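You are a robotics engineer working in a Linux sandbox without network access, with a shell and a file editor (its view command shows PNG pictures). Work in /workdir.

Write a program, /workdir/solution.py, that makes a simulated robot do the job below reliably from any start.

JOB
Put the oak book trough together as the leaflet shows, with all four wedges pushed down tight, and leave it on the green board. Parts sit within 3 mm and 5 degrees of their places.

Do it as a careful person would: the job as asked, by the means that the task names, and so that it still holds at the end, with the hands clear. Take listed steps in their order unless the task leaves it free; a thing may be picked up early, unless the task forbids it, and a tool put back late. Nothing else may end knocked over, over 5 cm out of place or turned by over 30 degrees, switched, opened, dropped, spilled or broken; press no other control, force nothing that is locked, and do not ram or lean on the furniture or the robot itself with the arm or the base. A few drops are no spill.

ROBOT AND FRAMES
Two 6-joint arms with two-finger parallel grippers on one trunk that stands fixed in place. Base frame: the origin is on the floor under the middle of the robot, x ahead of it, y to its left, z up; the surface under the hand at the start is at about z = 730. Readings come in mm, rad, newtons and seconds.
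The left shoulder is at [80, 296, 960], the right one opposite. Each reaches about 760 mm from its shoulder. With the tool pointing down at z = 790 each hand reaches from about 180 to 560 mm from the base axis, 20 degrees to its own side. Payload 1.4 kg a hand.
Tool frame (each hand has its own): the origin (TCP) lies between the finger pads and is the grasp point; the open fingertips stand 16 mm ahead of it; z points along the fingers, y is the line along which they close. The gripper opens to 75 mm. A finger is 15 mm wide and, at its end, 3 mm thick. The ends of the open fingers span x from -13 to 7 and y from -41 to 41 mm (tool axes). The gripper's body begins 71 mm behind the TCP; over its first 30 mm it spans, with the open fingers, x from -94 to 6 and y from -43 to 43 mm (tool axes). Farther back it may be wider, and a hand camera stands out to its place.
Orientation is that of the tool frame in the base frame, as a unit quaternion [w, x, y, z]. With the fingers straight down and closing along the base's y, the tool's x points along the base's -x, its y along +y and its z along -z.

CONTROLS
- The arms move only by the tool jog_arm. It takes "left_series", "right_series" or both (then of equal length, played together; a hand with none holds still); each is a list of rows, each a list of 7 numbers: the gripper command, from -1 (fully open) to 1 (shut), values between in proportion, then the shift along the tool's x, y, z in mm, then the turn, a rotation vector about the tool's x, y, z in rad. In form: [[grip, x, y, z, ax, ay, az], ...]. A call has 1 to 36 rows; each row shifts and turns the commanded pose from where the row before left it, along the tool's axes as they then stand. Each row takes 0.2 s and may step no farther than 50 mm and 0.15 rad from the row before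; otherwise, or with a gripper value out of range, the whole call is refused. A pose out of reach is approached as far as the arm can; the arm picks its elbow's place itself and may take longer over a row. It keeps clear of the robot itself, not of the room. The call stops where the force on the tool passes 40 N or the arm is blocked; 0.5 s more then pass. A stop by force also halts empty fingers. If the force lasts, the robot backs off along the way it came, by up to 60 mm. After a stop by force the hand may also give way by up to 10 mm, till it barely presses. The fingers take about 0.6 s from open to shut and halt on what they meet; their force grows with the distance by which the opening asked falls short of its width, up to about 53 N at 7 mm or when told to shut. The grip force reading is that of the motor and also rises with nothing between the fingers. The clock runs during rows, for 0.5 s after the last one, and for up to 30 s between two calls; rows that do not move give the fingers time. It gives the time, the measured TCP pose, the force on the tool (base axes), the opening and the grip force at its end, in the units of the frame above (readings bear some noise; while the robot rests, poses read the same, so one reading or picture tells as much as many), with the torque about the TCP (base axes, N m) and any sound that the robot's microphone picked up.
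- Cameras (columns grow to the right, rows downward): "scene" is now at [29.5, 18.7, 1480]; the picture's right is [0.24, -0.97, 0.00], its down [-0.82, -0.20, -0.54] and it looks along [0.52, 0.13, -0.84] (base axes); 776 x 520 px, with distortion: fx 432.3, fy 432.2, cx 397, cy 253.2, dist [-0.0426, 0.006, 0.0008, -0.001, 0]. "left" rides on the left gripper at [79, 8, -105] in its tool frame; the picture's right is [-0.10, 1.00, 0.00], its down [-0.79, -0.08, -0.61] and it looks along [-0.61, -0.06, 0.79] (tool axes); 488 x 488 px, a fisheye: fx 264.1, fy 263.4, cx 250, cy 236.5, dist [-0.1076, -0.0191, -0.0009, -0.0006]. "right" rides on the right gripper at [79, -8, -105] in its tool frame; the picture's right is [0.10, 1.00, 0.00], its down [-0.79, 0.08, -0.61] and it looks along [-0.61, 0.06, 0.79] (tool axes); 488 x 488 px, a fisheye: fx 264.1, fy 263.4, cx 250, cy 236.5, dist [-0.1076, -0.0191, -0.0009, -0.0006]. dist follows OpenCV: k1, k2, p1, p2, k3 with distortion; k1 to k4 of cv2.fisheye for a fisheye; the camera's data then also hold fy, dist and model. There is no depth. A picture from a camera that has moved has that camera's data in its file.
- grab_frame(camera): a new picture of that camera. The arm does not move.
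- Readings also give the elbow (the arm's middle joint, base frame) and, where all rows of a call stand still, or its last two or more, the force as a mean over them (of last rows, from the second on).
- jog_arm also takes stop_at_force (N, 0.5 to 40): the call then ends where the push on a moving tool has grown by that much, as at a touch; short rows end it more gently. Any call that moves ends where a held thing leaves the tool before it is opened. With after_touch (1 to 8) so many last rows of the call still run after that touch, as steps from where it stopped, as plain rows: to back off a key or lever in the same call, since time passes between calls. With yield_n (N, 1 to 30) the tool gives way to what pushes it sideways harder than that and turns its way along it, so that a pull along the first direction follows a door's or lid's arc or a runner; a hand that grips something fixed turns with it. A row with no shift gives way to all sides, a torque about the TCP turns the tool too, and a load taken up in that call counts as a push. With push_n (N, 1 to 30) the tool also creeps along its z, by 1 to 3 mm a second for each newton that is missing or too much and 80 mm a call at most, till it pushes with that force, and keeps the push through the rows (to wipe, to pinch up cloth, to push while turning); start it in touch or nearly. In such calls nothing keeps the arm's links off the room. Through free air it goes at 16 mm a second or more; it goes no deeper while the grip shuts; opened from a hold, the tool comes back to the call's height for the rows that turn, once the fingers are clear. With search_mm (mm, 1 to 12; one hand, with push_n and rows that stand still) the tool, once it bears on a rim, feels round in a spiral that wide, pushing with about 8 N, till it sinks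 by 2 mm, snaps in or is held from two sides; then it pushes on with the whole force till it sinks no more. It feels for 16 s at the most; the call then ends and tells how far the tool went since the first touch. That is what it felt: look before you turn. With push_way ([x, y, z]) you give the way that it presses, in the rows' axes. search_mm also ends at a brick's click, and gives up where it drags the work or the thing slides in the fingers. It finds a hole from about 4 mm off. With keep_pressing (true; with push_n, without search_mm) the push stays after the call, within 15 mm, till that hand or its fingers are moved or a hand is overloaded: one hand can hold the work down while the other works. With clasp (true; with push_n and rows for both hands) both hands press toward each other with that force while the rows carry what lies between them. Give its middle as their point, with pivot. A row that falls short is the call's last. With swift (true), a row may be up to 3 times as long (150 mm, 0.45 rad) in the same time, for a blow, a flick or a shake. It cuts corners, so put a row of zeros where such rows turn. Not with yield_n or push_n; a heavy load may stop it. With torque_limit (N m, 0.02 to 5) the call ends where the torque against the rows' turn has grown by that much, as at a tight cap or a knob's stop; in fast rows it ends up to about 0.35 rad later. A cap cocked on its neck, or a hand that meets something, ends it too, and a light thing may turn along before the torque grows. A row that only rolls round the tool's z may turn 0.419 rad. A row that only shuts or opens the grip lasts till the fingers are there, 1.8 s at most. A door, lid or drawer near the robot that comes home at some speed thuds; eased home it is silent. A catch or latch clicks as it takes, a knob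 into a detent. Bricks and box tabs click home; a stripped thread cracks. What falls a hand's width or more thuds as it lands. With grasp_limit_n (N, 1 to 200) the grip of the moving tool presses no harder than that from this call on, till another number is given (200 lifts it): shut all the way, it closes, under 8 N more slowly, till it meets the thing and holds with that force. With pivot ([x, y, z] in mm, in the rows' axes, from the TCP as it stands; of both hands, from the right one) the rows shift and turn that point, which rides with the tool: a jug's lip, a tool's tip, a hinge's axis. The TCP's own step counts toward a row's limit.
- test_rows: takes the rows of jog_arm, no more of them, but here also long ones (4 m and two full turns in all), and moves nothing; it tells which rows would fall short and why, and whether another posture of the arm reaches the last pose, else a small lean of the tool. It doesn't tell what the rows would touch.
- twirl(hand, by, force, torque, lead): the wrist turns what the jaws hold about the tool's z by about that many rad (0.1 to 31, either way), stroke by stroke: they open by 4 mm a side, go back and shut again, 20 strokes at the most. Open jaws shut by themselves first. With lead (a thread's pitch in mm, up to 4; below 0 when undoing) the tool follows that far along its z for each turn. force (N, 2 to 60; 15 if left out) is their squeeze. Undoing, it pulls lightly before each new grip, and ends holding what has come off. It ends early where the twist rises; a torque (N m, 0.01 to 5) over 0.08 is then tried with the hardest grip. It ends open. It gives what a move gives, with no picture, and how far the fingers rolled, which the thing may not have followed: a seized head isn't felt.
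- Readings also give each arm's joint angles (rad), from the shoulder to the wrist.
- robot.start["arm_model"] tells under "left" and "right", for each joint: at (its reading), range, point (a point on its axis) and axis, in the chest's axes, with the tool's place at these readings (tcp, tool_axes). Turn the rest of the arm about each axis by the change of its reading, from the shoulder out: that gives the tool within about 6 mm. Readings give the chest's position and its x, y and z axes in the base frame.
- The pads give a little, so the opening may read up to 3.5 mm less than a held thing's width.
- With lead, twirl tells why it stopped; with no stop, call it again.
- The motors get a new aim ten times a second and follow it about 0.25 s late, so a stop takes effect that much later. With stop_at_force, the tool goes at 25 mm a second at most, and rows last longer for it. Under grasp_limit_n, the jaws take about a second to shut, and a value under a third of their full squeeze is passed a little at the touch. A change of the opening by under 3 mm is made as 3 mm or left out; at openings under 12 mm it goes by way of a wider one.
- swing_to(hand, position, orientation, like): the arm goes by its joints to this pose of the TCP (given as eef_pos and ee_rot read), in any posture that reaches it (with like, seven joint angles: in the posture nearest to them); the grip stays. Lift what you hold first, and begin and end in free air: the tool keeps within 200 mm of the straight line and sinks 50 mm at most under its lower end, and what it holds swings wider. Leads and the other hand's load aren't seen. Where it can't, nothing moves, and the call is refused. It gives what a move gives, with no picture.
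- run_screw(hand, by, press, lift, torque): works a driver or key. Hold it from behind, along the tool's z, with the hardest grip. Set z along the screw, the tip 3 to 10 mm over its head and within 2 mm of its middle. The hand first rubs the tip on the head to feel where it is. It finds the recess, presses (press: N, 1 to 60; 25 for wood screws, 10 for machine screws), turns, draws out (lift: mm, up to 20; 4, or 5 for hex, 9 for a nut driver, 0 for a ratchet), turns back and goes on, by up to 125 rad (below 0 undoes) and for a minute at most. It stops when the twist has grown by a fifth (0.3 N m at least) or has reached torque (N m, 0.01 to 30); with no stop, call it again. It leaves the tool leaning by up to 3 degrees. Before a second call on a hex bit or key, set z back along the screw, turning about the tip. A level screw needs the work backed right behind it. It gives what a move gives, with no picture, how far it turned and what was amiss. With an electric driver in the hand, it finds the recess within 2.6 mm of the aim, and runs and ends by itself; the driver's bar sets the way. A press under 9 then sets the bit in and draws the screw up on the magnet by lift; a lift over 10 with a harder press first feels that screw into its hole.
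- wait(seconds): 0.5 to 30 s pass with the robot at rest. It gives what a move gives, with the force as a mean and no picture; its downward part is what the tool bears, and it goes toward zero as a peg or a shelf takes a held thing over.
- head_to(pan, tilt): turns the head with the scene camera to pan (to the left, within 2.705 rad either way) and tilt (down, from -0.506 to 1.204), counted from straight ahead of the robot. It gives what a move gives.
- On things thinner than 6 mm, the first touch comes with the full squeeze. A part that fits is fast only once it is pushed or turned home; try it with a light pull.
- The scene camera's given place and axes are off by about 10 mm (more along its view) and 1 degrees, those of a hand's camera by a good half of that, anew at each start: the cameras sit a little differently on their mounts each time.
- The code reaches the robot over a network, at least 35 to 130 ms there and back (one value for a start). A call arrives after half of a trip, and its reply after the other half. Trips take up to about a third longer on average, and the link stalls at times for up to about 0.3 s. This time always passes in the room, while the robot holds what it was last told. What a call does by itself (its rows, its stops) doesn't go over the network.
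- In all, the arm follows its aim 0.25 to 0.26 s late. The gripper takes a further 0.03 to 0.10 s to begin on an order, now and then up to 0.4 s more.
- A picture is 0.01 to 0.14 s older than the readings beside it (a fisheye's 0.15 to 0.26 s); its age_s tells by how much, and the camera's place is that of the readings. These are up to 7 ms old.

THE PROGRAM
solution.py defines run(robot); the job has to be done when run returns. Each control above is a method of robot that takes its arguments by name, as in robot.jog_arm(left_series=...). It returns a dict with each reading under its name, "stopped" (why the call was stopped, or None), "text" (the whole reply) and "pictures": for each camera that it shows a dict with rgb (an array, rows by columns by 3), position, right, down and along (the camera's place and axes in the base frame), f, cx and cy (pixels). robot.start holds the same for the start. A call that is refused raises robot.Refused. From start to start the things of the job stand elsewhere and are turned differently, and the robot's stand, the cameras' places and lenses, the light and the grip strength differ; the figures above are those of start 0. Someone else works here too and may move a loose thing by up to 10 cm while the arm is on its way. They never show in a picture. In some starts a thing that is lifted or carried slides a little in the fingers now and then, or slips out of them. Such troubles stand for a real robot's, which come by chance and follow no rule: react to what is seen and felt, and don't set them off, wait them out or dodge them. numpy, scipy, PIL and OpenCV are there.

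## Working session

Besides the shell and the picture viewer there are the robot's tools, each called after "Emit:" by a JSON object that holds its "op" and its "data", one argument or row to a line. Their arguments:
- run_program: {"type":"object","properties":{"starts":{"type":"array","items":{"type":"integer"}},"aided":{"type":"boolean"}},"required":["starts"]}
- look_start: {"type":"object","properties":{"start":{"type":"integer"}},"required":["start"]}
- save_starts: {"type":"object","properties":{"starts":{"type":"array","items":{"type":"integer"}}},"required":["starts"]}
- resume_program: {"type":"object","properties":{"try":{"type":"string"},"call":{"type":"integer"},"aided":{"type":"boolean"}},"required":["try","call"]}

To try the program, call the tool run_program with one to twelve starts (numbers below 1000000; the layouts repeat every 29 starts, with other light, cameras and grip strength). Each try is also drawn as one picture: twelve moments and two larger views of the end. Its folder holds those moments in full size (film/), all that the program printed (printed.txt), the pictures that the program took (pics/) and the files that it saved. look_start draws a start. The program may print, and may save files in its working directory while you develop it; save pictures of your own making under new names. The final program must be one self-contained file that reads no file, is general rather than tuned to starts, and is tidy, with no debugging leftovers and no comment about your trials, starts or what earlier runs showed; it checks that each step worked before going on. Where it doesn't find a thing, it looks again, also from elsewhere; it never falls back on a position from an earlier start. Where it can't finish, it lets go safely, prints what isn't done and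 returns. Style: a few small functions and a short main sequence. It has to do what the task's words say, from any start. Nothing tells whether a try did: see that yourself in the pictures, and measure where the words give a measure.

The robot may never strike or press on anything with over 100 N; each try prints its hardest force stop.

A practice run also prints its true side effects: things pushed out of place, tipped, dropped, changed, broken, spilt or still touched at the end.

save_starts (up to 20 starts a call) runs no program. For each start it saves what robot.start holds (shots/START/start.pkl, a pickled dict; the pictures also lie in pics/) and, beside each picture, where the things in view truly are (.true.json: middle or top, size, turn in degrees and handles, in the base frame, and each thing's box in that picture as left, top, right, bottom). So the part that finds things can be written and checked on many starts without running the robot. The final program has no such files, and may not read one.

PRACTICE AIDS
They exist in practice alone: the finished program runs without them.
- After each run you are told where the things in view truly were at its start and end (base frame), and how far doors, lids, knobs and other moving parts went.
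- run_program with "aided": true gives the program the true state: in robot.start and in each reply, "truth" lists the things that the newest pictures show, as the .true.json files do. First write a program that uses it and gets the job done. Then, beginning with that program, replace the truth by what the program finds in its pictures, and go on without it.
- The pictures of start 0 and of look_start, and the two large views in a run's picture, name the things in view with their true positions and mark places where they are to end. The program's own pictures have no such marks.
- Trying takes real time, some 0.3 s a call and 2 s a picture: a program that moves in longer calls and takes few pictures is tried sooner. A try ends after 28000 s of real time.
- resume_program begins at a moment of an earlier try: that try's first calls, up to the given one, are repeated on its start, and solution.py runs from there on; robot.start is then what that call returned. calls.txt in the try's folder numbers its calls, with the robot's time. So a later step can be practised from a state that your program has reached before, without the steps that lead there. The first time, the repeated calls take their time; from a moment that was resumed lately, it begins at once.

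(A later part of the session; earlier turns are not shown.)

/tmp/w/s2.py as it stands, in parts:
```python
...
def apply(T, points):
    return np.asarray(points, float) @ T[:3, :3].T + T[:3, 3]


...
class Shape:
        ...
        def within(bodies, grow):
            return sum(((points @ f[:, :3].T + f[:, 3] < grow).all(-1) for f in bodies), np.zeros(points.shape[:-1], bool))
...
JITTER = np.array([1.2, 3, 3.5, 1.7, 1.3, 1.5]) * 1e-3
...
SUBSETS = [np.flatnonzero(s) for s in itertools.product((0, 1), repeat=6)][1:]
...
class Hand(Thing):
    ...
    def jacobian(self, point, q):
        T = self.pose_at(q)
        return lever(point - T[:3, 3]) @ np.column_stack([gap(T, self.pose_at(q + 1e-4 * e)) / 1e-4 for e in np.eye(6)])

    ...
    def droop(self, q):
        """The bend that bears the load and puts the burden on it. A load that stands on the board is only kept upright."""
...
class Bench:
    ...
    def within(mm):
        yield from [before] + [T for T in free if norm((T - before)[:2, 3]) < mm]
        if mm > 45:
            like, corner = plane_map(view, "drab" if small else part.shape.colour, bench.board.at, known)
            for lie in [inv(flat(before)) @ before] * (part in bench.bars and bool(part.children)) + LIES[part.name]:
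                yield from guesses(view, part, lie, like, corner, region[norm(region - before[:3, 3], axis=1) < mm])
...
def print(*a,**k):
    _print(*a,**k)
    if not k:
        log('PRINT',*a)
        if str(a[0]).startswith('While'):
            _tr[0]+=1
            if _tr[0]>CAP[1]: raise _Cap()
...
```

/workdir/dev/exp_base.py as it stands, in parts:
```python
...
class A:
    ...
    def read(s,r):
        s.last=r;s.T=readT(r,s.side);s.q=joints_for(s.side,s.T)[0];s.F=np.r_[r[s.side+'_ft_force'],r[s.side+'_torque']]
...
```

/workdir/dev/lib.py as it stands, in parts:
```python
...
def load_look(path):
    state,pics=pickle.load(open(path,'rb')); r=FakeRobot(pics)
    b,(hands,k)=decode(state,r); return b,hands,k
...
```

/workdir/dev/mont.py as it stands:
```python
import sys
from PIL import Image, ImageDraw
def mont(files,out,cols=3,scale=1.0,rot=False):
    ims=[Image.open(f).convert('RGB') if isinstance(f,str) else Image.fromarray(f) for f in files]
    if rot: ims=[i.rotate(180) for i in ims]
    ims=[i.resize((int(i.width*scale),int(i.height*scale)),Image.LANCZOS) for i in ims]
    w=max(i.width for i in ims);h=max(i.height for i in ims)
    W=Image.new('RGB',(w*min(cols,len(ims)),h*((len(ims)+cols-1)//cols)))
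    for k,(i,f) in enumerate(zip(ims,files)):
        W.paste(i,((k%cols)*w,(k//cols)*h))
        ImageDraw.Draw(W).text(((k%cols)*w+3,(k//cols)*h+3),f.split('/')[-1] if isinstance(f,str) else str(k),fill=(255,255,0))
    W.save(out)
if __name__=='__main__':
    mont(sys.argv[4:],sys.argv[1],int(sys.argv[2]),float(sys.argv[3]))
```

```bash
cd /workdir; sed -n 287,450p runs/040_start135/log.txt | cut -c1-190; cat runs/040_start135/truth.txt | awk '$1>=68 && $1<=100' | cut -c1-150 | grep -v spindle | head -60
```

```text
join end
  choose best_grasp [-18.   0.  98.   0. 145.   0.] 1.00 (0.0s)
take right hand end
  choose come_near [ 413.51 -116.24  921.24   -0.68  145.      0.22] 1.00 (0.0s)
  look 92 t=503 (0.2s) 0.93 r[-2.  -2.8  0.4  0.   0.7  0.6] s0.96/89 r0.94/102 e0.82/164 b0.94/109 w0.96/26 w1.00/22
       tilt 7.2 s L0.3 [-3.5  4.1] r L0.6 [-1.3 -9.6] ws+1 1.2 wr+1 -2.0
  look 93 t=506 (0.2s) 0.93 r[-0.4  0.1 -0.1 -0.2 -0.  -0.1] s0.94/88 r0.89/101 e0.87/180 b0.98/118 w0.93/30 w0.96/25
       tilt 7.3 s L0.2 [-3.7  5. ] r L0.7 [-0.4 -9. ] ws+1 1.2 wr+1 -2.0
  look 94 t=509 (0.2s) 0.95 r[-0.9  1.8 -0.2  0.1  0.1  0.3] s0.95/84 r0.91/94 e0.94/85 b0.99/111 w0.97/37 w0.77/30
  look 95 t=512 (0.2s) 0.94 r[ 0.3 -0.3 -0.6 -0.1  0.  -0.2] s0.92/72 r0.97/87 e0.93/215 b0.98/112 w0.88/42 w0.87/31
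lift right hand 8
  look 96 t=516 (0.2s) 0.93 r[-0.1  0.5 -0.6  0.1  0.3  0. ] s0.94/72 r0.94/87 e0.84/148 b1.00/108 w0.88/41 w0.81/31
  choose best_grasp [-18.   0.  98.   0. 145.   0.] 1.00 (0.0s)
take left hand end
  choose come_near [356.81 292.25 890.91 -22.32 143.37  17.61] 1.00 (0.0s)
  look 97 t=523 (0.2s) 0.94 l[-1.5 -3.2  1.8 -0.4 -0.5 -0.1] s0.99/199 r0.93/166 e0.99/131 w0.50/24 w0.43/21
       tilt 8.4 s L0.3 [-0.3 11.4] R211.1 r L0.6 [ 0.5 -1.4] R226.3 ws+1 1.2 wr+1 -2.0
  look 98 t=527 (0.2s) 0.96 l[-0.1  0.  -0.7 -0.2  0.1 -0.1] s1.00/215 r0.97/95 e1.00/86 w0.57/30 w0.50/18
  look 99 t=531 (0.2s) 0.98 l[-0.5 -0.6 -0.6  0.1 -0.1 -0.1] s1.00/205 r1.00/82 e0.99/95 w0.87/31 w0.70/20
bring_together end
  choose bring_together [377.18 190.1  740.     0.     0.    10.42] 0.82 (1.5s)
  choose make_way  1.00 (0.0s)
lift left hand 8
  look 100 t=539 (0.3s) 0.98 l[-0.3  0.5 -0.8  0.1  0.3  0.2] s1.00/201 r0.97/101 e0.99/94 w0.78/27
PRINT While putting the end on: the arm was stopped: stopped in row 6 (left hand): the held thing left the tool; the commanded pose is now the measured one
recover False
park left hand
set_aside right hand
  choose set_aside [ 439.52 -129.45  740.      0.      0.      0.42] 1.00 (0.0s)
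  look 101 t=553 (1.8s) 0.58 r[ 4.8  4.1  4.5 -0.1  1.3 -0.7] s0.20/151 r0.10/109 e0.00/12 e0.91/147 b0.68/152 w0.54/37 w0.96/26
  look 102 t=560 (1.2s) 0.62 r[-0.9 -1.1  1.2 -0.  -0.4 -0. ] s0.30/155 r0.12/112 e0.00/13 e0.92/148 b0.66/145 w1.00/39 w1.00/26
release right hand
  look 103 t=566 (0.9s) 0.68 r[-2.4 -0.3 -1.3  0.2 -0.2  0.2] s0.22/157 r0.09/53 e0.10/29 e0.87/170 b0.93/117 w0.87/30 w1.00/12
       tilt -7.8 s L0.4 [-5.8 -1. ] r L0.3 [-2.8  2.5] ws+1 1.1 wr+1 -2.0
park right hand
find_again
search shelf
    found True 0.95 [425.45 137.62 749.15   0.24  -0.6   17.56]
search end
    found False 0.00 [410.17 258.85 710.96   0.87  -1.26  18.6 ]
search rail
    found True 0.88 [487.35 157.06 816.12   0.98  -0.19  15.05]
  choose viewpoints [ 316.15  329.66  930.      0.62 -170.      0.05] 0.90 (0.0s)
  look 104 t=585 (0.7s) 0.89 l[  3.   27.4 -24.5  -3.   -0.9  -0.4] s0.93/94 r0.98/63 e0.66/50 e0.91/77 b1.00/13 w0.77/13
search end
    found True 0.79 [391.86 272.32 717.76   5.16   1.17  21.15]
join end
  choose best_grasp [-18.   0.  98.   0. 145.   0.] 1.00 (0.0s)
take right hand end
  choose come_near [ 375.53 -116.55  923.55    2.42  146.66   -1.3 ] 1.00 (0.0s)
  look 105 t=593 (0.8s) 0.86 r[ 1.1  7.3 -6.6 -2.2 -0.4  0.5] s0.96/85 r0.93/134 e0.76/17 e0.86/79 b0.83/107 w1.00/25 w0.86/21
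       tilt 7.7 s L0.4 [-5.  18.1] r L1.9 [-2.7  5. ] ws+1 1.1 wr+1 -1.2
  look 106 t=604 (0.5s) 0.84 r[-0.9 -2.3  1.8 -0.1 -0.3  0.1] s1.00/74 r0.94/125 e0.90/185 b0.78/126 w0.88/34 w0.76/25
  look 107 t=616 (0.2s) 0.87 r[-0.1 -1.8  0.8 -0.1 -0.1 -0.2] s0.98/62 r0.99/110 e0.89/210 b0.87/143 w0.89/36 w0.83/23
  look 108 t=624 (0.2s) 0.87 r[-0.1 -0.1 -0.1 -0.   0.1 -0.2] s0.98/66 r0.96/112 e0.87/209 b0.92/139 w0.89/38 w0.80/25
  look 109 t=633 (0.3s) 0.87 r[ 0.3  0.1 -0.1  0.   0.1  0.1] s1.00/66 r0.98/111 e0.91/210 b0.89/142 w0.89/38 w0.77/26
lift right hand 8
  look 110 t=636 (0.5s) 0.87 r[ 4.1  3.1  1.4 -0.2 -0.8  0.8] s1.00/70 r0.96/119 e0.90/139 b0.94/93 w0.79/38 w0.96/25
  choose best_grasp [-18.   0.  98.   0. 145.   0.] 1.00 (0.0s)
take left hand end
  choose come_near [349.82 227.68 870.03 -25.89 142.57  17.64] 1.00 (0.0s)
  look 111 t=642 (0.3s) 0.89 l[ -7.8 -16.7  -1.4  -1.5  -6.1  -0.1] s0.99/176 r0.95/128 e0.95/129 w0.62/13
       tilt 7.4 s L0.7 [-4.9 14. ] R177.2 r L1.7 [-5.2  3.1] R189.6 ws+1 1.1 wr+1 -1.0
  look 112 t=646 (0.2s) 0.88 l[ 1.2 -2.3  0.1 -0.1 -0.3  0.7] s1.00/189 r0.97/104 e0.96/74 w0.61/18 w0.58/19
  look 113 t=650 (0.6s) 0.84 l[ 4.1 -0.6 -1.   0.   0.1  0.1] s1.00/190 r0.84/85 e0.93/80 w0.65/23 w0.62/21
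  look 114 t=652 (0.6s) 0.84 l[ 0.8  0.1  0.2 -0.1  0.1  0.1] s1.00/188 r0.98/84 e0.75/117 w0.77/22 w0.74/19
bring_together end
  choose bring_together [347.03 209.88 740.     0.     0.    10.42] 1.00 (0.2s)
  choose make_way  1.00 (0.0s)
lift left hand 8
  look 115 t=658 (0.3s) 0.96 l[ 3.   1.3 12.2 -0.6  3.5 -1.8] s1.00/202 r0.95/98 e0.92/118 w0.71/28
  look 116 t=661 (0.2s) 0.97 l[ 0.9 -3.2  2.4  0.5  0.9  1.1] s1.00/205 r0.99/98 e0.94/114 e1.00/33 w0.61/28
  look 117 t=664 (0.2s) 0.96 l[ 1.1 -0.9  0.9 -0.1 -0.2  0.1] s1.00/203 r0.91/96 e0.95/100 e0.88/41 w0.76/29
start_end end
level
  look 118 t=666 (1.1s) 0.95 l[-5.3 -4.   1.8  0.  -0.   0.1] r[-2.2 -4.   1.4  1.   0.3 -0.5] h[ 0.3  0.3 -0.1  0.  -0.   0. ] s0.98/381 r0.94/171 e0.95/138 e0.92/179 b0.86/80 w0.75/28 w0.7
       tilt -3.3 s L0.1 [-3.  -9.2] R72.4 r L1.1 [-3.6  0.6] R71.9 ws+1 1.1 wr+1 -0.9
feed end [0. 0.] (-21.0, 9.0, 39.2) 
  look 119 t=666 (0.9s) 0.95 r[ 0.  0.  0.  0.  0. -0.] l[-0.1 -0.3  0.2  0.   0.  -0. ] h[ 0.1  0.  -0.1 -0.   0.  -0. ] s0.99/380 r0.94/172 e0.94/146 e0.91/181 b0.86/80 w0.86/28 w0.94/31 w
       tilt -3.4 s L0.2 [-2.5 -9.7] R72.1 r L0.9 [-3.2  0.1] R72.0 ws+1 1.1 wr+1 -0.9
    misfit -3 [ -3.16 -14.61  12.44  -3.81   2.35   4.24]
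    aim -3 3.0 3s [-7.8 -2.8 -0.9 -0.6  1.5 -0.1]
    aim -3 0.7 6s [-6.2 -6.2 -0.8 -0.3  1.4 -1.8]
  look 120 t=681 (0.8s) 0.95 r[0.  0.2 0.2 0.  0.1 0.2] l[ 0.  -0.1 -0.  -0.   0.  -0. ] h[ 0.1 -0.  -0.  -0.   0.  -0. ] s1.00/367 r0.90/177 e0.96/142 e0.89/177 b0.93/75 w0.86/28 w0.87/30 w
       tilt -3.3 s L0.2 [ -1.9 -10. ] R63.3 r L0.7 [-2.6 -0.4] R74.6 ws+1 1.1 wr+1 -0.9
    misfit -3 [-6.56 -6.12  0.18 -0.24  1.43 -1.54]
    aim -3 3.0 4s [-7.9 -4.8 -0.5 -0.9  1.4 -0.4]
    aim -3 0.7 6s [-7.  -6.9 -2.5 -1.1  1.2 -2.5]
  look 121 t=692 (0.9s) 0.96 r[ 0.3 -0.8 -0.1 -0.  -0.1 -0. ] l[-0.1 -0.   0.1 -0.1  0.  -0. ] h[ 0.1 -0.   0.  -0.   0.  -0. ] s1.00/367 r0.94/174 e0.97/137 e0.88/176 b0.91/76 w0.86/28 w0.8
       tilt -3.2 s L0.2 [ -1.5 -10. ] R65.1 r L0.6 [-1.9 -0.7] R76.4 ws+1 1.0 wr+1 -0.9
    misfit -3 [-6.77 -7.89 -2.43 -1.21  1.16 -2.51]
    aim -3 3.0 4s [-7.1 -4.  -0.7 -1.1  1.5 -0.4]
    aim -3 0.7 6s [-6.7 -7.1 -1.5 -1.1  1.5 -2. ]
  look 122 t=703 (0.9s) 0.96 r[-0.7  1.4 -0.1 -0.  -0.1  0.1] l[-0.  -0.2 -0.1  0.1 -0.   0. ] h[ 0.1 -0.   0.  -0.   0.  -0. ] s1.00/368 r0.94/171 e0.96/136 e0.87/180 b0.93/74 w0.82/28 w0.8
       tilt -3.1 s L0.2 [ -0.8 -10.2] R62.9 r L0.5 [-1.2 -0.8] R73.5 ws+1 1.0 wr+1 -0.9
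    misfit -3 [-7.85 -5.67  0.2  -1.31  1.5  -1.89]
    aim -3 3.0 4s [-7.7 -5.  -0.6 -1.   1.9 -0.5]
    aim -3 0.7 6s [-5.9 -6.6 -1.7 -0.8  1.9 -1.9]
  look 123 t=713 (0.9s) 0.96 r[-0.1 -0.5 -0.   0.1 -0.  -0.1] l[-0.2  0.1  0.2  0.   0.  -0. ] h[ 0.  0.  0. -0.  0.  0.] s1.00/370 r0.94/173 e0.98/138 e0.91/184 b0.97/74 w0.85/27 w0.87/31 w
       tilt -3.0 s L0.2 [ -0.3 -10.3] R64.3 r L0.3 [-0.5 -1.3] R75.7 ws+1 1.0 wr+1 -0.9
    misfit -3 [-6.07 -7.18 -0.81 -0.74  1.89 -1.86]
    aim -3 3.0 4s [-7.6 -4.9 -1.3 -1.   1.8 -0.6]
    aim -3 0.7 6s [-6.4 -6.4 -1.5 -0.9  1.7 -1.8]
  look 124 t=724 (0.9s) 0.95 r[ 0.3 -0.1  0.1 -0.   0.  -0. ] l[-0.1 -0.2 -0.1 -0.1 -0.  -0. ] h[ 0. -0.  0. -0.  0. -0.] s1.00/366 r0.93/173 e0.97/136 e0.87/183 b0.96/72 w0.85/26 w0.87/30 w
       tilt -3.0 s L0.1 [  0.1 -10.6] R63.8 r L0.2 [ 0.1 -1.6] R74.8 ws+1 1.0 wr+1 -0.9
    misfit -3 [-6.5  -6.58 -0.52 -0.98  1.7  -1.79]
    aim -3 3.0 4s [-7.6 -5.3 -1.1 -1.1  1.8 -0.6]
    aim -3 0.7 6s [-6.2 -7.3 -0.9 -0.8  1.7 -2.2]
    aim 3.5 0.9 5s [-6.4 -5.  -0.7  0.7  1.6 -2.9]
    push 2.0 moved [-0.64  2.89  0.19] [-5.3  -0.82 -0.83]
  look 125 t=747 (0.8s) 0.96 r[ 0.5 -0.5  0.1 -0.1 -0.  -0.2] l[ 0.8  0.7 -0.1  0.1 -0.1  0.2] h[ 0.1  0.   0.  -0.   0.   0. ] s0.99/366 r0.97/171 e0.97/136 e0.89/190 b0.97/69 w0.83/29 w0.8
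       tilt -2.6 s L0.1 [ 0.6 -9.7] R53.8 r L0.2 [ 0.4 -2.1] R69.1 ws+1 0.9 wr+1 -0.9
    misfit 0 [-4.71  0.48  0.54  1.03  2.02 -3.3 ]
    aim -6 3.0 4s [-4.2 -2.2  0.1 -1.6  1.8 -0.5]
  FED end False
level
  look 126 t=751 (0.8s) 0.96 l[-0.1 -0.2  0.1 -0.1  0.  -0.1] r[-0.9  0.2 -0.5  0.   0.2  0.2] h[ 0. -0.  0. -0.  0. -0.] s1.00/371 r0.96/168 e0.96/137 e0.88/180 b0.99/71 w0.79/29 w0.90/31 w
       tilt -2.6 s L0.1 [  0.7 -10.8] R61.5 r L0.1 [ 0.6 -2.1] R70.2 ws+1 0.9 wr+1 -0.9
  look 127 t=757 (0.7s) 0.96 l[-0.   0.4 -0.   0.1 -0.  -0.1] r[ 0.4  0.5  0.4  0.1 -0.1  0. ] h[ 0. -0.  0. -0.  0. -0.] s1.00/370 r0.95/169 e0.96/136 e0.87/178 b0.97/71 w0.76/29 w0.88/32 w
       tilt -3.1 s L0.1 [  0.5 -10.5] R62.8 r L0.0 [ 0.7 -2.1] R71.8 ws+1 0.9 wr+1 -0.9
  look 128 t=762 (0.8s) 0.96 l[-0.3 -1.   0.2 -0.   0.  -0.1] r[ 0.   0.   0.1 -0.   0.   0. ] h[ 0.  0.  0.  0.  0. -0.] s1.00/370 r0.95/168 e0.96/137 e0.87/179 b0.99/74 w0.79/29 w0.88/32 w
       tilt -3.4 s L0.1 [  0.7 -10.5] R63.0 r L-0.0 [ 0.7 -1.8] R72.6 ws+1 0.8 wr+1 -0.9
feed end [0. 0.] (-21.0, 9.0, 39.2) 
  look 129 t=762 (0.8s) 0.96 r[ 0.  -0.1 -0.   0.   0.  -0. ] l[ 0.  -0.1  0.   0.  -0.   0. ] h[ 0. -0.  0. -0.  0. -0.] s1.00/369 r0.95/168 e0.97/136 e0.90/182 b0.96/77 w0.79/29 w0.90/30 w
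       tilt -3.4 s L0.1 [  0.8 -10.5] R62.9 r L-0.0 [ 0.7 -1.8] R72.7 ws+1 0.8 wr+1 -0.9
    misfit -3 [-6.26 -5.95 -3.36 -0.7   1.95 -0.11]
    aim -3 3.0 6s [-6.6 -4.  -2.2 -0.7  1.7 -0.2]
    aim -3 0.7 6s [-6.8 -6.3 -2.6 -0.8  1.7 -2. ]
  look 130 t=774 (0.9s) 0.96 r[ 0.5 -1.  -0.4  0.  -0.  -0.1] l[-0.1  0.1 -0.1  0.   0.   0. ] h[0. 0. 0. 0. 0. 0.] s1.00/368 r0.93/170 e0.97/134 e0.91/182 b0.99/76 w0.79/29 w0.90/29 w0.79/1
       tilt -3.4 s L0.1 [  1.  -10.6] R64.7 r L-0.0 [ 0.9 -1.9] R76.2 ws+1 0.8 wr+1 -1.0
    misfit -3 [-6.7  -7.54 -2.2  -0.95  1.64 -1.96]
    aim -3 3.0 5s [-8.4 -4.6 -2.7 -1.1  1.6 -0.3]
    aim -3 0.7 6s [-7.  -6.6 -2.6 -0.9  1.6 -1.9]
  look 131 t=785 (0.9s) 0.96 r[-1.   1.1  0.2 -0.1 -0.   0.2] l[ 0.1  0.1  0.   0.  -0.   0. ] h[ 0. -0.  0. -0.  0. -0.] s1.00/371 r0.93/169 e0.96/138 e0.92/180 b0.99/79 w0.83/29 w0.87/30 w
       tilt -3.4 s L0.1 [  1.  -10.6] R62.8 r L-0.1 [ 1.  -2.1] R73.8 ws+1 0.7 wr+1 -1.0
    misfit -3 [-8.24 -5.59 -2.09 -1.1   1.59 -1.67]
    aim -3 3.0 4s [-8.5 -4.8 -2.8 -0.9  1.8 -0.3]
    aim -3 0.7 6s [-6.7 -7.8 -2.7 -1.1  1.5 -2.3]
  look 132 t=796 (0.7s) 0.97 r[ 0.5 -0.5  0.3  0.1  0.  -0. ] l[ 0.  -0.   0.1 -0.1 -0.  -0. ] h[ 0. -0.  0.  0.  0.  0.] s1.00/368 r0.95/171 e0.97/134 e0.91/179 b0.97/86 w0.79/28 w0.86/29 w
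       tilt -3.4 s L0.1 [  1.  -10.6] R65.5 r L-0.1 [ 0.9 -2.4] R77.1 ws+1 0.7 wr+1 -1.0
    misfit -3 [-6.69 -8.25 -1.79 -1.16  1.55 -2.32]
    aim -3 3.0 4s [-7.7 -5.5 -2.1 -1.2  1.7 -0.4]
    aim -3 0.7 6s [-7.3 -7.  -2.  -1.   1.7 -2. ]
  look 133 t=806 (0.9s) 0.96 r[ 0.2 -0.3 -0.5 -0.   0.  -0.1] l[ 0.2 -0.1  0.2  0.   0.  -0. ] h[ 0. -0.  0. -0.  0. -0.] s0.99/375 r0.92/169 e0.98/134 e0.88/179 b0.99/89 w0.79/28 w0.86/28 w
       tilt -3.4 s L0.1 [  1.1 -10.7] R64.5 r L-0.0 [ 1.  -2.3] R76.1 ws+1 0.7 wr+1 -1.0
    misfit -3 [-7.63 -7.33 -1.98 -1.08  1.63 -2.15]
    aim -3 3.0 4s [-7.6 -5.6 -2.3 -1.   1.7 -0.4]
    aim -3 0.7 6s [-7.  -6.9 -2.6 -0.7  1.7 -2.2]
  look 134 t=817 (0.9s) 0.96 r[-0.7  0.9  0.  -0.1 -0.   0.1] l[ 0.  -0.  -0.3  0.  -0.1  0. ] h[0. 0. 0. 0. 0. 0.] s1.00/370 r0.91/172 e0.99/134 e0.88/180 b0.98/89 w0.82/28 w0.90/29 w0.79/1
       tilt -3.3 s L0.1 [  1.2 -10.8] R63.3 r L-0.0 [ 1.4 -2.9] R75.2 ws+1 0.7 wr+1 -1.0
    misfit -3 [-8.12 -6.09 -1.75 -0.78  1.73 -2.09]
    aim -3 3.0 4s [-8.4 -4.8 -1.8 -1.1  1.7 -0.4]
    aim -3 0.7 6s [-7.  -7.6 -2.  -0.9  1.7 -2.1]
    aim 3.5 0.9 5s [-7.8 -6.  -1.5  0.5  1.7 -2.9]
    push 2.0 moved [-3.46  4.81 -0.27] [-4.88  0.3  -2.91]
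  look 135 t=840 (0.7s) 0.95 r[ 1.2 -1.5  0.2  0.1 -0.1 -0.3] l[-0.   0.5 -0.  -0.1  0.2  0. ] h[0.  0.  0.1 0.  0.  0. ] s1.00/366 r0.97/172 e0.97/136 e0.84/188 b0.97/95 w0.79/28 w0.90/30 w
       tilt -2.9 s L0.2 [  1.2 -10.3] R54.1 r L-0.0 [ 1.2 -3.1] R69.2 ws+1 0.6 wr+1 -1.1
    misfit 0 [-5.64  0.16  0.54  1.23  2.59 -2.7 ]
    aim -6 3.0 5s [-6.  -4.3 -0.5 -1.6  2.3 -0.6]
  FED end False
level
  look 136 t=844 (0.8s) 0.96 l[-0.1 -0.1  0.1 -0.  -0.  -0. ] r[-0.6  1.1  0.1  0.1  0.2  0.2] h[-0.  -0.   0.1 -0.   0.   0. ] s1.00/373 r0.95/169 e0.97/135 e0.87/183 b0.99/104 w0.79/28 w0.
       tilt -2.9 s L0.1 [  0.9 -10.8] R62.8 r L-0.0 [ 1.2 -3. ] R71.7 ws+1 0.6 wr+1 -1.1
  look 137 t=850 (1.0s) 0.96 l[-0.4 -0.6  0.   0.  -0.1 -0.1] r[ 0.  -0.  -0.1 -0.  -0.  -0. ] h[-0.  0.  0.  0.  0.  0.] s0.99/369 r0.95/169 e0.98/136 e0.88/181 b0.97/106 w0.82/28 w0.90/29 
68 377.7 trough rail [426. 186. 834.] [328.0, 18.0, 44.0] -100.0
69 379.6 trough rail [426. 185. 834.] [328.0, 18.0, 44.0] -100.0
69 379.6 trough end [402. 314. 809.] [18.0, 140.0, 135.0] -100.0
70 384.8 trough shelf [362. 203. 767.] [328.0, 58.0, 18.0] -100.0
70 384.8 trough rail [426. 185. 828.] [328.0, 18.0, 44.0] -100.0
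70 384.8 dark wedge [384. 336. 779.] [17.0, 8.0, 64.0] -100.0
71 397.5 trough end [402. 313. 809.] [18.0, 140.0, 135.0] -100.0
71 397.5 dark wedge [384. 335. 779.] [17.0, 8.0, 64.0] -100.0
73 405.2 dark wedge [ 408. -193.  777.] [17.0, 8.0, 64.0] -89.0
73 405.2 dark wedge [ 487. -192.  777.] [17.0, 8.0, 64.0] -89.0
74 409.2 dark wedge [ 408. -193.  815.] [17.0, 8.0, 64.0] -90.0
74 409.2 dark wedge [ 446. -193.  777.] [17.0, 8.0, 64.0] -89.0
74 409.2 dark wedge [ 486. -192.  777.] [17.0, 8.0, 64.0] -89.0
74 409.2 wedge block [ 426. -193.  755.] [44.0, 170.0, 30.0] -89.0
75 411.5 trough shelf [362. 203. 771.] [328.0, 58.0, 18.0] -100.0
75 411.5 trough rail [426. 184. 835.] [328.0, 18.0, 44.0] -100.0
75 411.5 trough end [402. 313. 815.] [18.0, 140.0, 135.0] -100.0
75 411.5 dark wedge [384. 335. 785.] [17.0, 8.0, 64.0] -100.0
76 414.2 trough shelf [426. 206. 781.] [328.0, 58.0, 18.0] -70.0
76 414.2 trough rail [489. 228. 847.] [328.0, 18.0, 44.0] -70.0
76 414.2 trough end [406. 326. 815.] [18.0, 140.0, 135.0] -70.0
76 414.2 dark wedge [381. 333. 783.] [17.0, 8.0, 64.0] -70.0
76 414.2 dark wedge [ 408. -193.  816.] [17.0, 8.0, 64.0] -90.0
77 417.4 trough shelf [425. 206. 775.] [328.0, 58.0, 18.0] -70.0
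77 417.4 trough rail [488. 228. 840.] [328.0, 18.0, 44.0] -70.0
77 417.4 trough end [404. 325. 808.] [18.0, 140.0, 135.0] -70.0
77 417.4 dark wedge [378. 332. 778.] [17.0, 8.0, 64.0] -70.0
78 420.4 trough shelf [425. 204. 767.] [328.0, 58.0, 18.0] -70.0
78 420.4 trough rail [490. 221. 832.] [328.0, 18.0, 44.0] -70.0
78 420.4 trough end [405. 320. 808.] [18.0, 140.0, 135.0] -70.0
78 420.4 dark wedge [379. 330. 779.] [17.0, 8.0, 64.0] -70.0
79 425.2 trough shelf [426. 201. 767.] [328.0, 58.0, 18.0] -70.0
79 425.2 trough rail [492. 215. 823.] [328.0, 18.0, 44.0] -70.0
79 425.2 trough end [407. 316. 809.] [18.0, 140.0, 135.0] -70.0
79 425.2 dark wedge [380. 327. 779.] [17.0, 8.0, 64.0] -70.0
79 425.2 trough end [ 472. -118.  808.] [18.0, 140.0, 135.0] -89.0
80 430.9 dark wedge [402. -91. 844.] [17.0, 8.0, 64.0] -90.0
84 453.4 dark wedge [403. -91. 844.] [17.0, 8.0, 64.0] -90.0
85 460.2 dark wedge [435. 360. 919.] [17.0, 8.0, 64.0] -69.0
86 462.6 dark wedge [445. 342. 902.] [17.0, 8.0, 64.0] -70.0
87 465.1 dark wedge [448. 338. 897.] [17.0, 8.0, 64.0] -70.0
87 465.1 dark wedge [ 446. -193.  777.] [17.0, 8.0, 64.0] -89.0
87 465.1 dark wedge [ 486. -192.  777.] [17.0, 8.0, 64.0] -89.0
88 477.6 trough shelf [426. 202. 767.] [328.0, 58.0, 18.0] -70.0
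88 477.6 trough rail [491. 216. 824.] [328.0, 18.0, 44.0] -70.0
88 477.6 trough end [407. 317. 809.] [18.0, 140.0, 135.0] -70.0
88 477.6 dark wedge [381. 328. 780.] [17.0, 8.0, 64.0] -70.0
88 477.6 dark wedge [448. 340. 886.] [17.0, 8.0, 64.0] -71.0
89 486.1 trough shelf [427. 202. 767.] [328.0, 58.0, 18.0] -70.0
89 486.1 trough rail [492. 216. 826.] [328.0, 18.0, 44.0] -70.0
89 486.1 trough end [408. 317. 809.] [18.0, 140.0, 135.0] -70.0
89 486.1 dark wedge [381. 328. 781.] [17.0, 8.0, 64.0] -70.0
89 486.1 dark wedge [446. 341. 847.] [17.0, 8.0, 64.0] -70.0
90 489.8 trough rail [492. 216. 827.] [328.0, 18.0, 44.0] -70.0
90 489.8 trough end [408. 316. 809.] [18.0, 140.0, 135.0] -70.0
90 489.8 dark wedge [381. 328. 782.] [17.0, 8.0, 64.0] -70.0
90 489.8 dark wedge [446. 341. 843.] [17.0, 8.0, 64.0] -70.0
91 494.6 trough rail [492. 216. 828.] [328.0, 18.0, 44.0] -70.0
91 494.6 dark wedge [446. 342. 843.] [17.0, 8.0, 64.0] -70.0
96 515.6 trough end [ 473. -117.  813.] [18.0, 140.0, 135.0] -90.0
```

View /workdir/runs/040_start135/film.png

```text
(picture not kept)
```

```bash
cd /workdir; grep "^right" runs/040_start135/joints.txt | awk '$2>666 && $2<705' | cut -c1-170 | awk '{printf "%s aim",$2; for(i=3;i<=8;i++) printf " %.3f",$i; printf "  q"; for(i=9;i<=14;i++) printf " %.3f",$i; printf "  F"; for(i=15;i<=17;i++) printf " %.1f",$i; print ""}'; cat runs/040_start135/truth.txt | awk '$1>=100 && $1<=126' | cut -c1-150 | grep -v "spindle\|knob" | head -70; cat dev/lib.py | head -60
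```

```text
666.4 aim 0.661 0.198 2.095 0.295 1.851 0.337  q 0.652 0.219 2.106 0.347 1.814 0.340  F -0.9 -0.4 -3.2
672.1 aim 0.663 0.209 2.162 0.206 1.835 0.429  q 0.656 0.220 2.176 0.281 1.816 0.438  F 0.8 -0.9 -1.1
673.1 aim 0.672 0.215 2.149 0.219 1.831 0.442  q 0.672 0.226 2.165 0.270 1.815 0.456  F 1.4 1.5 -0.7
674.2 aim 0.675 0.214 2.150 0.218 1.839 0.442  q 0.673 0.226 2.165 0.269 1.818 0.452  F 1.0 1.4 -1.7
675.2 aim 0.676 0.214 2.151 0.217 1.843 0.442  q 0.673 0.227 2.163 0.269 1.820 0.450  F 1.6 1.2 -1.0
676.2 aim 0.669 0.215 2.148 0.226 1.847 0.457  q 0.665 0.226 2.164 0.270 1.827 0.465  F -0.3 -0.5 -1.3
677.3 aim 0.669 0.214 2.149 0.227 1.848 0.461  q 0.666 0.226 2.165 0.269 1.826 0.468  F 1.2 -0.7 -2.7
678.3 aim 0.670 0.213 2.150 0.226 1.849 0.461  q 0.666 0.225 2.165 0.270 1.828 0.468  F 1.5 0.2 -2.0
679.3 aim 0.667 0.213 2.150 0.226 1.845 0.461  q 0.664 0.226 2.166 0.270 1.829 0.470  F 2.0 1.5 -2.8
680.4 aim 0.667 0.213 2.152 0.224 1.847 0.463  q 0.665 0.226 2.166 0.270 1.829 0.470  F 1.0 1.2 -1.8
681.4 aim 0.668 0.214 2.152 0.224 1.847 0.464  q 0.665 0.225 2.167 0.268 1.828 0.471  F 1.4 0.5 -2.0
683.8 aim 0.676 0.217 2.153 0.212 1.845 0.446  q 0.676 0.227 2.167 0.268 1.827 0.459  F 2.0 1.0 -0.7
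684.8 aim 0.678 0.216 2.152 0.215 1.851 0.448  q 0.677 0.228 2.165 0.269 1.831 0.458  F 0.8 0.2 -1.2
685.8 aim 0.677 0.216 2.151 0.216 1.849 0.447  q 0.674 0.227 2.166 0.269 1.830 0.457  F 0.7 0.2 -1.2
686.9 aim 0.671 0.221 2.151 0.219 1.857 0.468  q 0.670 0.236 2.165 0.271 1.835 0.474  F 0.6 1.8 0.0
687.9 aim 0.672 0.223 2.150 0.218 1.859 0.473  q 0.673 0.236 2.165 0.270 1.842 0.485  F 0.6 1.2 -2.3
688.9 aim 0.675 0.224 2.151 0.218 1.864 0.475  q 0.676 0.236 2.165 0.271 1.843 0.484  F 0.8 1.2 -1.5
690.0 aim 0.678 0.224 2.150 0.219 1.869 0.477  q 0.678 0.236 2.166 0.271 1.854 0.487  F 0.8 0.4 -2.3
691.0 aim 0.680 0.223 2.151 0.218 1.872 0.480  q 0.677 0.236 2.166 0.270 1.854 0.488  F 1.5 1.5 -1.0
692.0 aim 0.679 0.223 2.151 0.219 1.872 0.481  q 0.677 0.235 2.167 0.269 1.853 0.490  F 1.1 -0.6 -1.2
694.4 aim 0.683 0.223 2.145 0.219 1.855 0.454  q 0.683 0.236 2.154 0.270 1.835 0.474  F 3.1 1.8 -1.1
695.4 aim 0.681 0.224 2.140 0.227 1.853 0.452  q 0.679 0.235 2.156 0.270 1.834 0.463  F 0.5 0.5 -1.3
696.4 aim 0.681 0.223 2.143 0.224 1.851 0.451  q 0.679 0.236 2.155 0.275 1.833 0.462  F 0.9 0.6 -2.4
697.5 aim 0.676 0.224 2.142 0.231 1.857 0.467  q 0.679 0.236 2.157 0.277 1.838 0.477  F 0.5 0.4 -1.9
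698.5 aim 0.676 0.223 2.143 0.231 1.862 0.472  q 0.677 0.235 2.156 0.281 1.843 0.483  F 1.0 0.7 -2.1
699.5 aim 0.677 0.223 2.143 0.234 1.866 0.476  q 0.677 0.236 2.155 0.283 1.846 0.484  F -0.1 0.9 -2.6
700.6 aim 0.677 0.223 2.142 0.235 1.867 0.477  q 0.676 0.235 2.156 0.283 1.846 0.483  F 0.3 1.1 -1.6
701.6 aim 0.676 0.223 2.143 0.234 1.864 0.476  q 0.677 0.235 2.156 0.283 1.846 0.484  F 0.2 0.2 -2.3
702.6 aim 0.677 0.223 2.143 0.234 1.866 0.477  q 0.676 0.235 2.157 0.282 1.846 0.483  F 0.9 0.7 -2.0
100 539.1 trough shelf [430. 200. 773.] [328.0, 58.0, 18.0] -71.0
100 539.1 trough rail [496. 214. 839.] [328.0, 18.0, 44.0] -70.0
100 539.1 trough end [412. 315. 818.] [18.0, 140.0, 135.0] -70.0
100 539.1 dark wedge [386. 326. 792.] [17.0, 8.0, 64.0] -70.0
100 539.1 dark wedge [450. 340. 854.] [17.0, 8.0, 64.0] -70.0
100 539.1 trough end [ 437. -137.  860.] [18.0, 140.0, 135.0] -80.0
101 553.3 trough shelf [418. 130. 767.] [328.0, 58.0, 18.0] -69.0
101 553.3 trough rail [483. 146. 827.] [328.0, 18.0, 44.0] -69.0
101 553.3 trough end [396. 244. 809.] [18.0, 140.0, 135.0] -69.0
101 553.3 dark wedge [369. 255. 781.] [17.0, 8.0, 64.0] -69.0
101 553.3 dark wedge [434. 270. 843.] [17.0, 8.0, 64.0] -69.0
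101 553.3 trough end [ 431. -140.  810.] [18.0, 140.0, 135.0] -89.0
101 553.3 dark wedge [ 446. -193.  777.] [17.0, 8.0, 64.0] -89.0
101 553.3 dark wedge [ 486. -192.  777.] [17.0, 8.0, 64.0] -89.0
102 559.5 trough end [ 431. -140.  808.] [18.0, 140.0, 135.0] -89.0
110 636.3 trough end [ 426. -146.  809.] [18.0, 140.0, 135.0] -90.0
112 646.1 trough end [ 425. -146.  809.] [18.0, 140.0, 135.0] -90.0
115 658.0 trough shelf [422. 128. 773.] [328.0, 58.0, 18.0] -69.0
115 658.0 trough rail [487. 144. 839.] [328.0, 18.0, 44.0] -68.0
115 658.0 trough end [401. 242. 818.] [18.0, 140.0, 135.0] -68.0
115 658.0 dark wedge [375. 253. 791.] [17.0, 8.0, 64.0] -68.0
115 658.0 dark wedge [438. 269. 854.] [17.0, 8.0, 64.0] -68.0
115 658.0 trough end [ 399. -124.  829.] [18.0, 140.0, 135.0] -80.0
116 660.8 trough shelf [344.  82. 794.] [328.0, 58.0, 18.0] -78.0
116 660.8 trough rail [410. 100. 863.] [328.0, 18.0, 44.0] -78.0
116 660.8 trough end [340. 205. 820.] [18.0, 140.0, 135.0] -78.0
116 660.8 dark wedge [316. 214. 791.] [17.0, 8.0, 64.0] -78.0
116 660.8 dark wedge [381. 231. 851.] [17.0, 8.0, 64.0] -78.0
117 664.5 trough shelf [337.  83. 784.] [328.0, 58.0, 18.0] -80.0
117 664.5 trough rail [402.  99. 853.] [328.0, 18.0, 44.0] -80.0
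117 664.5 trough end [337. 206. 810.] [18.0, 140.0, 135.0] -80.0
117 664.5 dark wedge [313. 216. 781.] [17.0, 8.0, 64.0] -80.0
117 664.5 dark wedge [379. 231. 841.] [17.0, 8.0, 64.0] -80.0
118 666.4 trough end [388. -99. 828.] [18.0, 140.0, 135.0] -79.0
120 681.4 trough shelf [337.  84. 784.] [328.0, 58.0, 18.0] -80.0
120 681.4 trough rail [402. 100. 853.] [328.0, 18.0, 44.0] -80.0
120 681.4 trough end [383. -94. 814.] [18.0, 140.0, 135.0] -85.0
121 692.0 trough rail [402. 100. 852.] [328.0, 18.0, 44.0] -80.0
121 692.0 trough end [337. 207. 810.] [18.0, 140.0, 135.0] -80.0
121 692.0 dark wedge [313. 217. 781.] [17.0, 8.0, 64.0] -80.0
121 692.0 trough end [382. -96. 811.] [18.0, 140.0, 135.0] -86.0
122 702.6 trough shelf [337.  84. 783.] [328.0, 58.0, 18.0] -80.0
122 702.6 trough end [382. -93. 813.] [18.0, 140.0, 135.0] -86.0
123 713.3 trough end [336. 207. 810.] [18.0, 140.0, 135.0] -80.0
123 713.3 trough end [384. -95. 811.] [18.0, 140.0, 135.0] -86.0
124 723.9 trough end [383. -94. 811.] [18.0, 140.0, 135.0] -86.0
125 746.8 trough shelf [335.  85. 782.] [328.0, 58.0, 18.0] -80.0
125 746.8 trough rail [401. 100. 851.] [328.0, 18.0, 44.0] -80.0
125 746.8 trough end [336. 207. 809.] [18.0, 140.0, 135.0] -80.0
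125 746.8 dark wedge [312. 218. 780.] [17.0, 8.0, 64.0] -80.0
125 746.8 trough end [381. -85. 811.] [18.0, 140.0, 135.0] -88.0
126 751.2 trough rail [401. 100. 850.] [328.0, 18.0, 44.0] -80.0
126 751.2 trough end [336. 208. 809.] [18.0, 140.0, 135.0] -80.0
126 751.2 trough end [382. -91. 811.] [18.0, 140.0, 135.0] -84.0
import glob, pickle, sys, json, time
sys.path.insert(0,'/workdir/dev')
from mont import mont
for _f in sorted(glob.glob('/workdir/src/[a-y]_*.py'))+['/workdir/dev/dbg.py','/workdir/dev/calib.py']:
    exec(compile(open(_f).read(),_f,'exec'))
def truth_things(tr):
    out=[]
    for t in tr:
        k={'green board':'board','trough shelf':'shelf','trough rail':'rail','trough end':'end','dark wedge':'wedge','wedge block':'block'}.get(t['name'])
        if k:
            c=np.array(t.get('centre',t.get('top')),float); c[2]={'board':740,'shelf':749,'rail':762,'end':740,'wedge':745,'block':740}[k]
            out.append(Thing(k,pose(c,[0,0,np.radians(t['yaw']+90)]),SHAPES[k]))
    return out
class FakeRobot:
    def __init__(s,pics): s.pics={n:{**p,'rgb':cv2.imdecode(p['rgb'],1)} for n,p in pics}
    def grab_frame(s,camera): return {'pictures':s.pics}
def load_look(path):
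    state,pics=pickle.load(open(path,'rb')); r=FakeRobot(pics)
    b,(hands,k)=decode(state,r); return b,hands,k
def draw(b,hands,out='/tmp/a.png',scale=2,crop=None):
    ims=[overlay(b.view(getattr(h,'camera',h)),[b.board]+b.parts,b.blockers(),scale)[::-1,::-1] for h in hands]
    if crop: ims=[im[crop[1]*scale:crop[3]*scale,crop[0]*scale:crop[2]*scale] for im in ims]
    mont([np.ascontiguousarray(i) for i in ims],out,2)
```

```bash
cd /workdir; python3 dev/mont.py /tmp/m.jpg 3 0.55 runs/040_start135/v121_right.jpg runs/040_start135/v121_left.jpg runs/040_start135/v121_scene.jpg runs/040_start135/v104_scene.jpg runs/040_start135/v104_left.jpg runs/040_start135/v105_right.jpg; ls runs/040_start135 | grep "^s[0-9]"
```

```text
s000.pkl
s104.pkl
s180.pkl
```

```bash
cd /workdir; cat > /tmp/d1.py <<'E'
import sys; sys.path.insert(0,'/workdir/dev')
exec(open('/workdir/dev/lib.py').read())
np.set_printoptions(precision=3,suppress=True,linewidth=160)
b,hands,k=load_look('/workdir/runs/040_start135/k122.pkl')
h=b.right
print(h.q,h.offsets,h.bias,h.lead,h.standing,h.burden, sep='\n')
part=h.load; nose=(-21.0, 9.0, 39.2); p=apply(part.T,nose)
axes=part.T[:3,:3]; within=0.8*np.array([0.9,3.1,0.9,1.8,1.2,1.8])
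W=np.kron(np.diag([1,np.degrees(1)]),axes.T)/within.reshape(-1,1)
J=W@h.jacobian(p,h.q); print(J); 
miss=-np.array([-7.85,-5.67,0.2,-1.31,1.5,-1.89])/within
print('exact',np.linalg.solve(J,miss)); print(np.linalg.svd(J)[1])
doubt=0.1*np.sum(J**2,axis=0); options=[]
for some in SUBSETS:
    step,P=np.zeros(6),J[:,some]
    step[some]=np.linalg.solve(P.T@P+np.diag(doubt[some]),P.T@miss)
    options.append((np.sum((J@step-miss)**2)+doubt@step**2+np.sum((P*JITTER[some])**2),step))
print(miss@miss)
for o in sorted(options,key=lambda o:o[0])[:5]: print(o[0],o[1],(J@o[1]-miss)*within)
print(h.droop(h.q))
E
python3 /tmp/d1.py
```

```text
[0.676 0.235 2.157 0.282 1.846 0.483]
[-0.004  0.001  0.003  0.024  0.     0.05 ]
[ 0.001  0.015 -0.011  0.033  0.007  0.049 -0.325  2.853 -2.26  -0.01  -0.016  0.   ]
[[0.01  0.017 0.02  0.011 0.035 0.003]
 [0.009 0.029 0.038 0.025 0.004 0.023]]
False
None
[[-270.718 -175.373 -472.376 -327.978  166.333   10.05 ]
 [ 124.335  -41.349 -100.074  -67.316  -74.725   29.669]
 [ -17.303 -486.853 -413.917 -115.335   29.643    6.565]
 [  -1.986  -22.62   -22.62   -22.62   -28.729   21.249]
 [   0.525   49.054   49.054   49.054  -30.991    0.107]
 [  39.738   -1.419   -1.419   -1.419  -18.191  -33.639]]
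exact [-0.007  0.001  0.014 -0.06  -0.021 -0.034]
[886.575 349.928 159.652  48.037  31.518  19.093]
129.1665042261629
20.654052456721647 [-0.004  0.006  0.    -0.028  0.004  0.003] [-0.743 -3.333  0.628 -0.662  0.34  -2.294]
20.66243985585671 [-0.004  0.006  0.    -0.028  0.004  0.   ] [-0.745 -3.414  0.632 -0.715  0.34  -2.16 ]
20.69930247050066 [-0.006  0.006  0.    -0.028  0.     0.   ] [-0.761 -3.223  0.632 -0.553  0.425 -2.163]
20.704746328129048 [-0.006  0.006  0.    -0.028  0.     0.   ] [-0.761 -3.206  0.631 -0.541  0.427 -2.185]
20.831903322683644 [ 0.     0.006  0.    -0.029  0.009  0.003] [-0.802 -2.921  0.642 -0.845  0.181 -2.223]
[-0.    -0.008 -0.007 -0.017  0.007 -0.   ]
```

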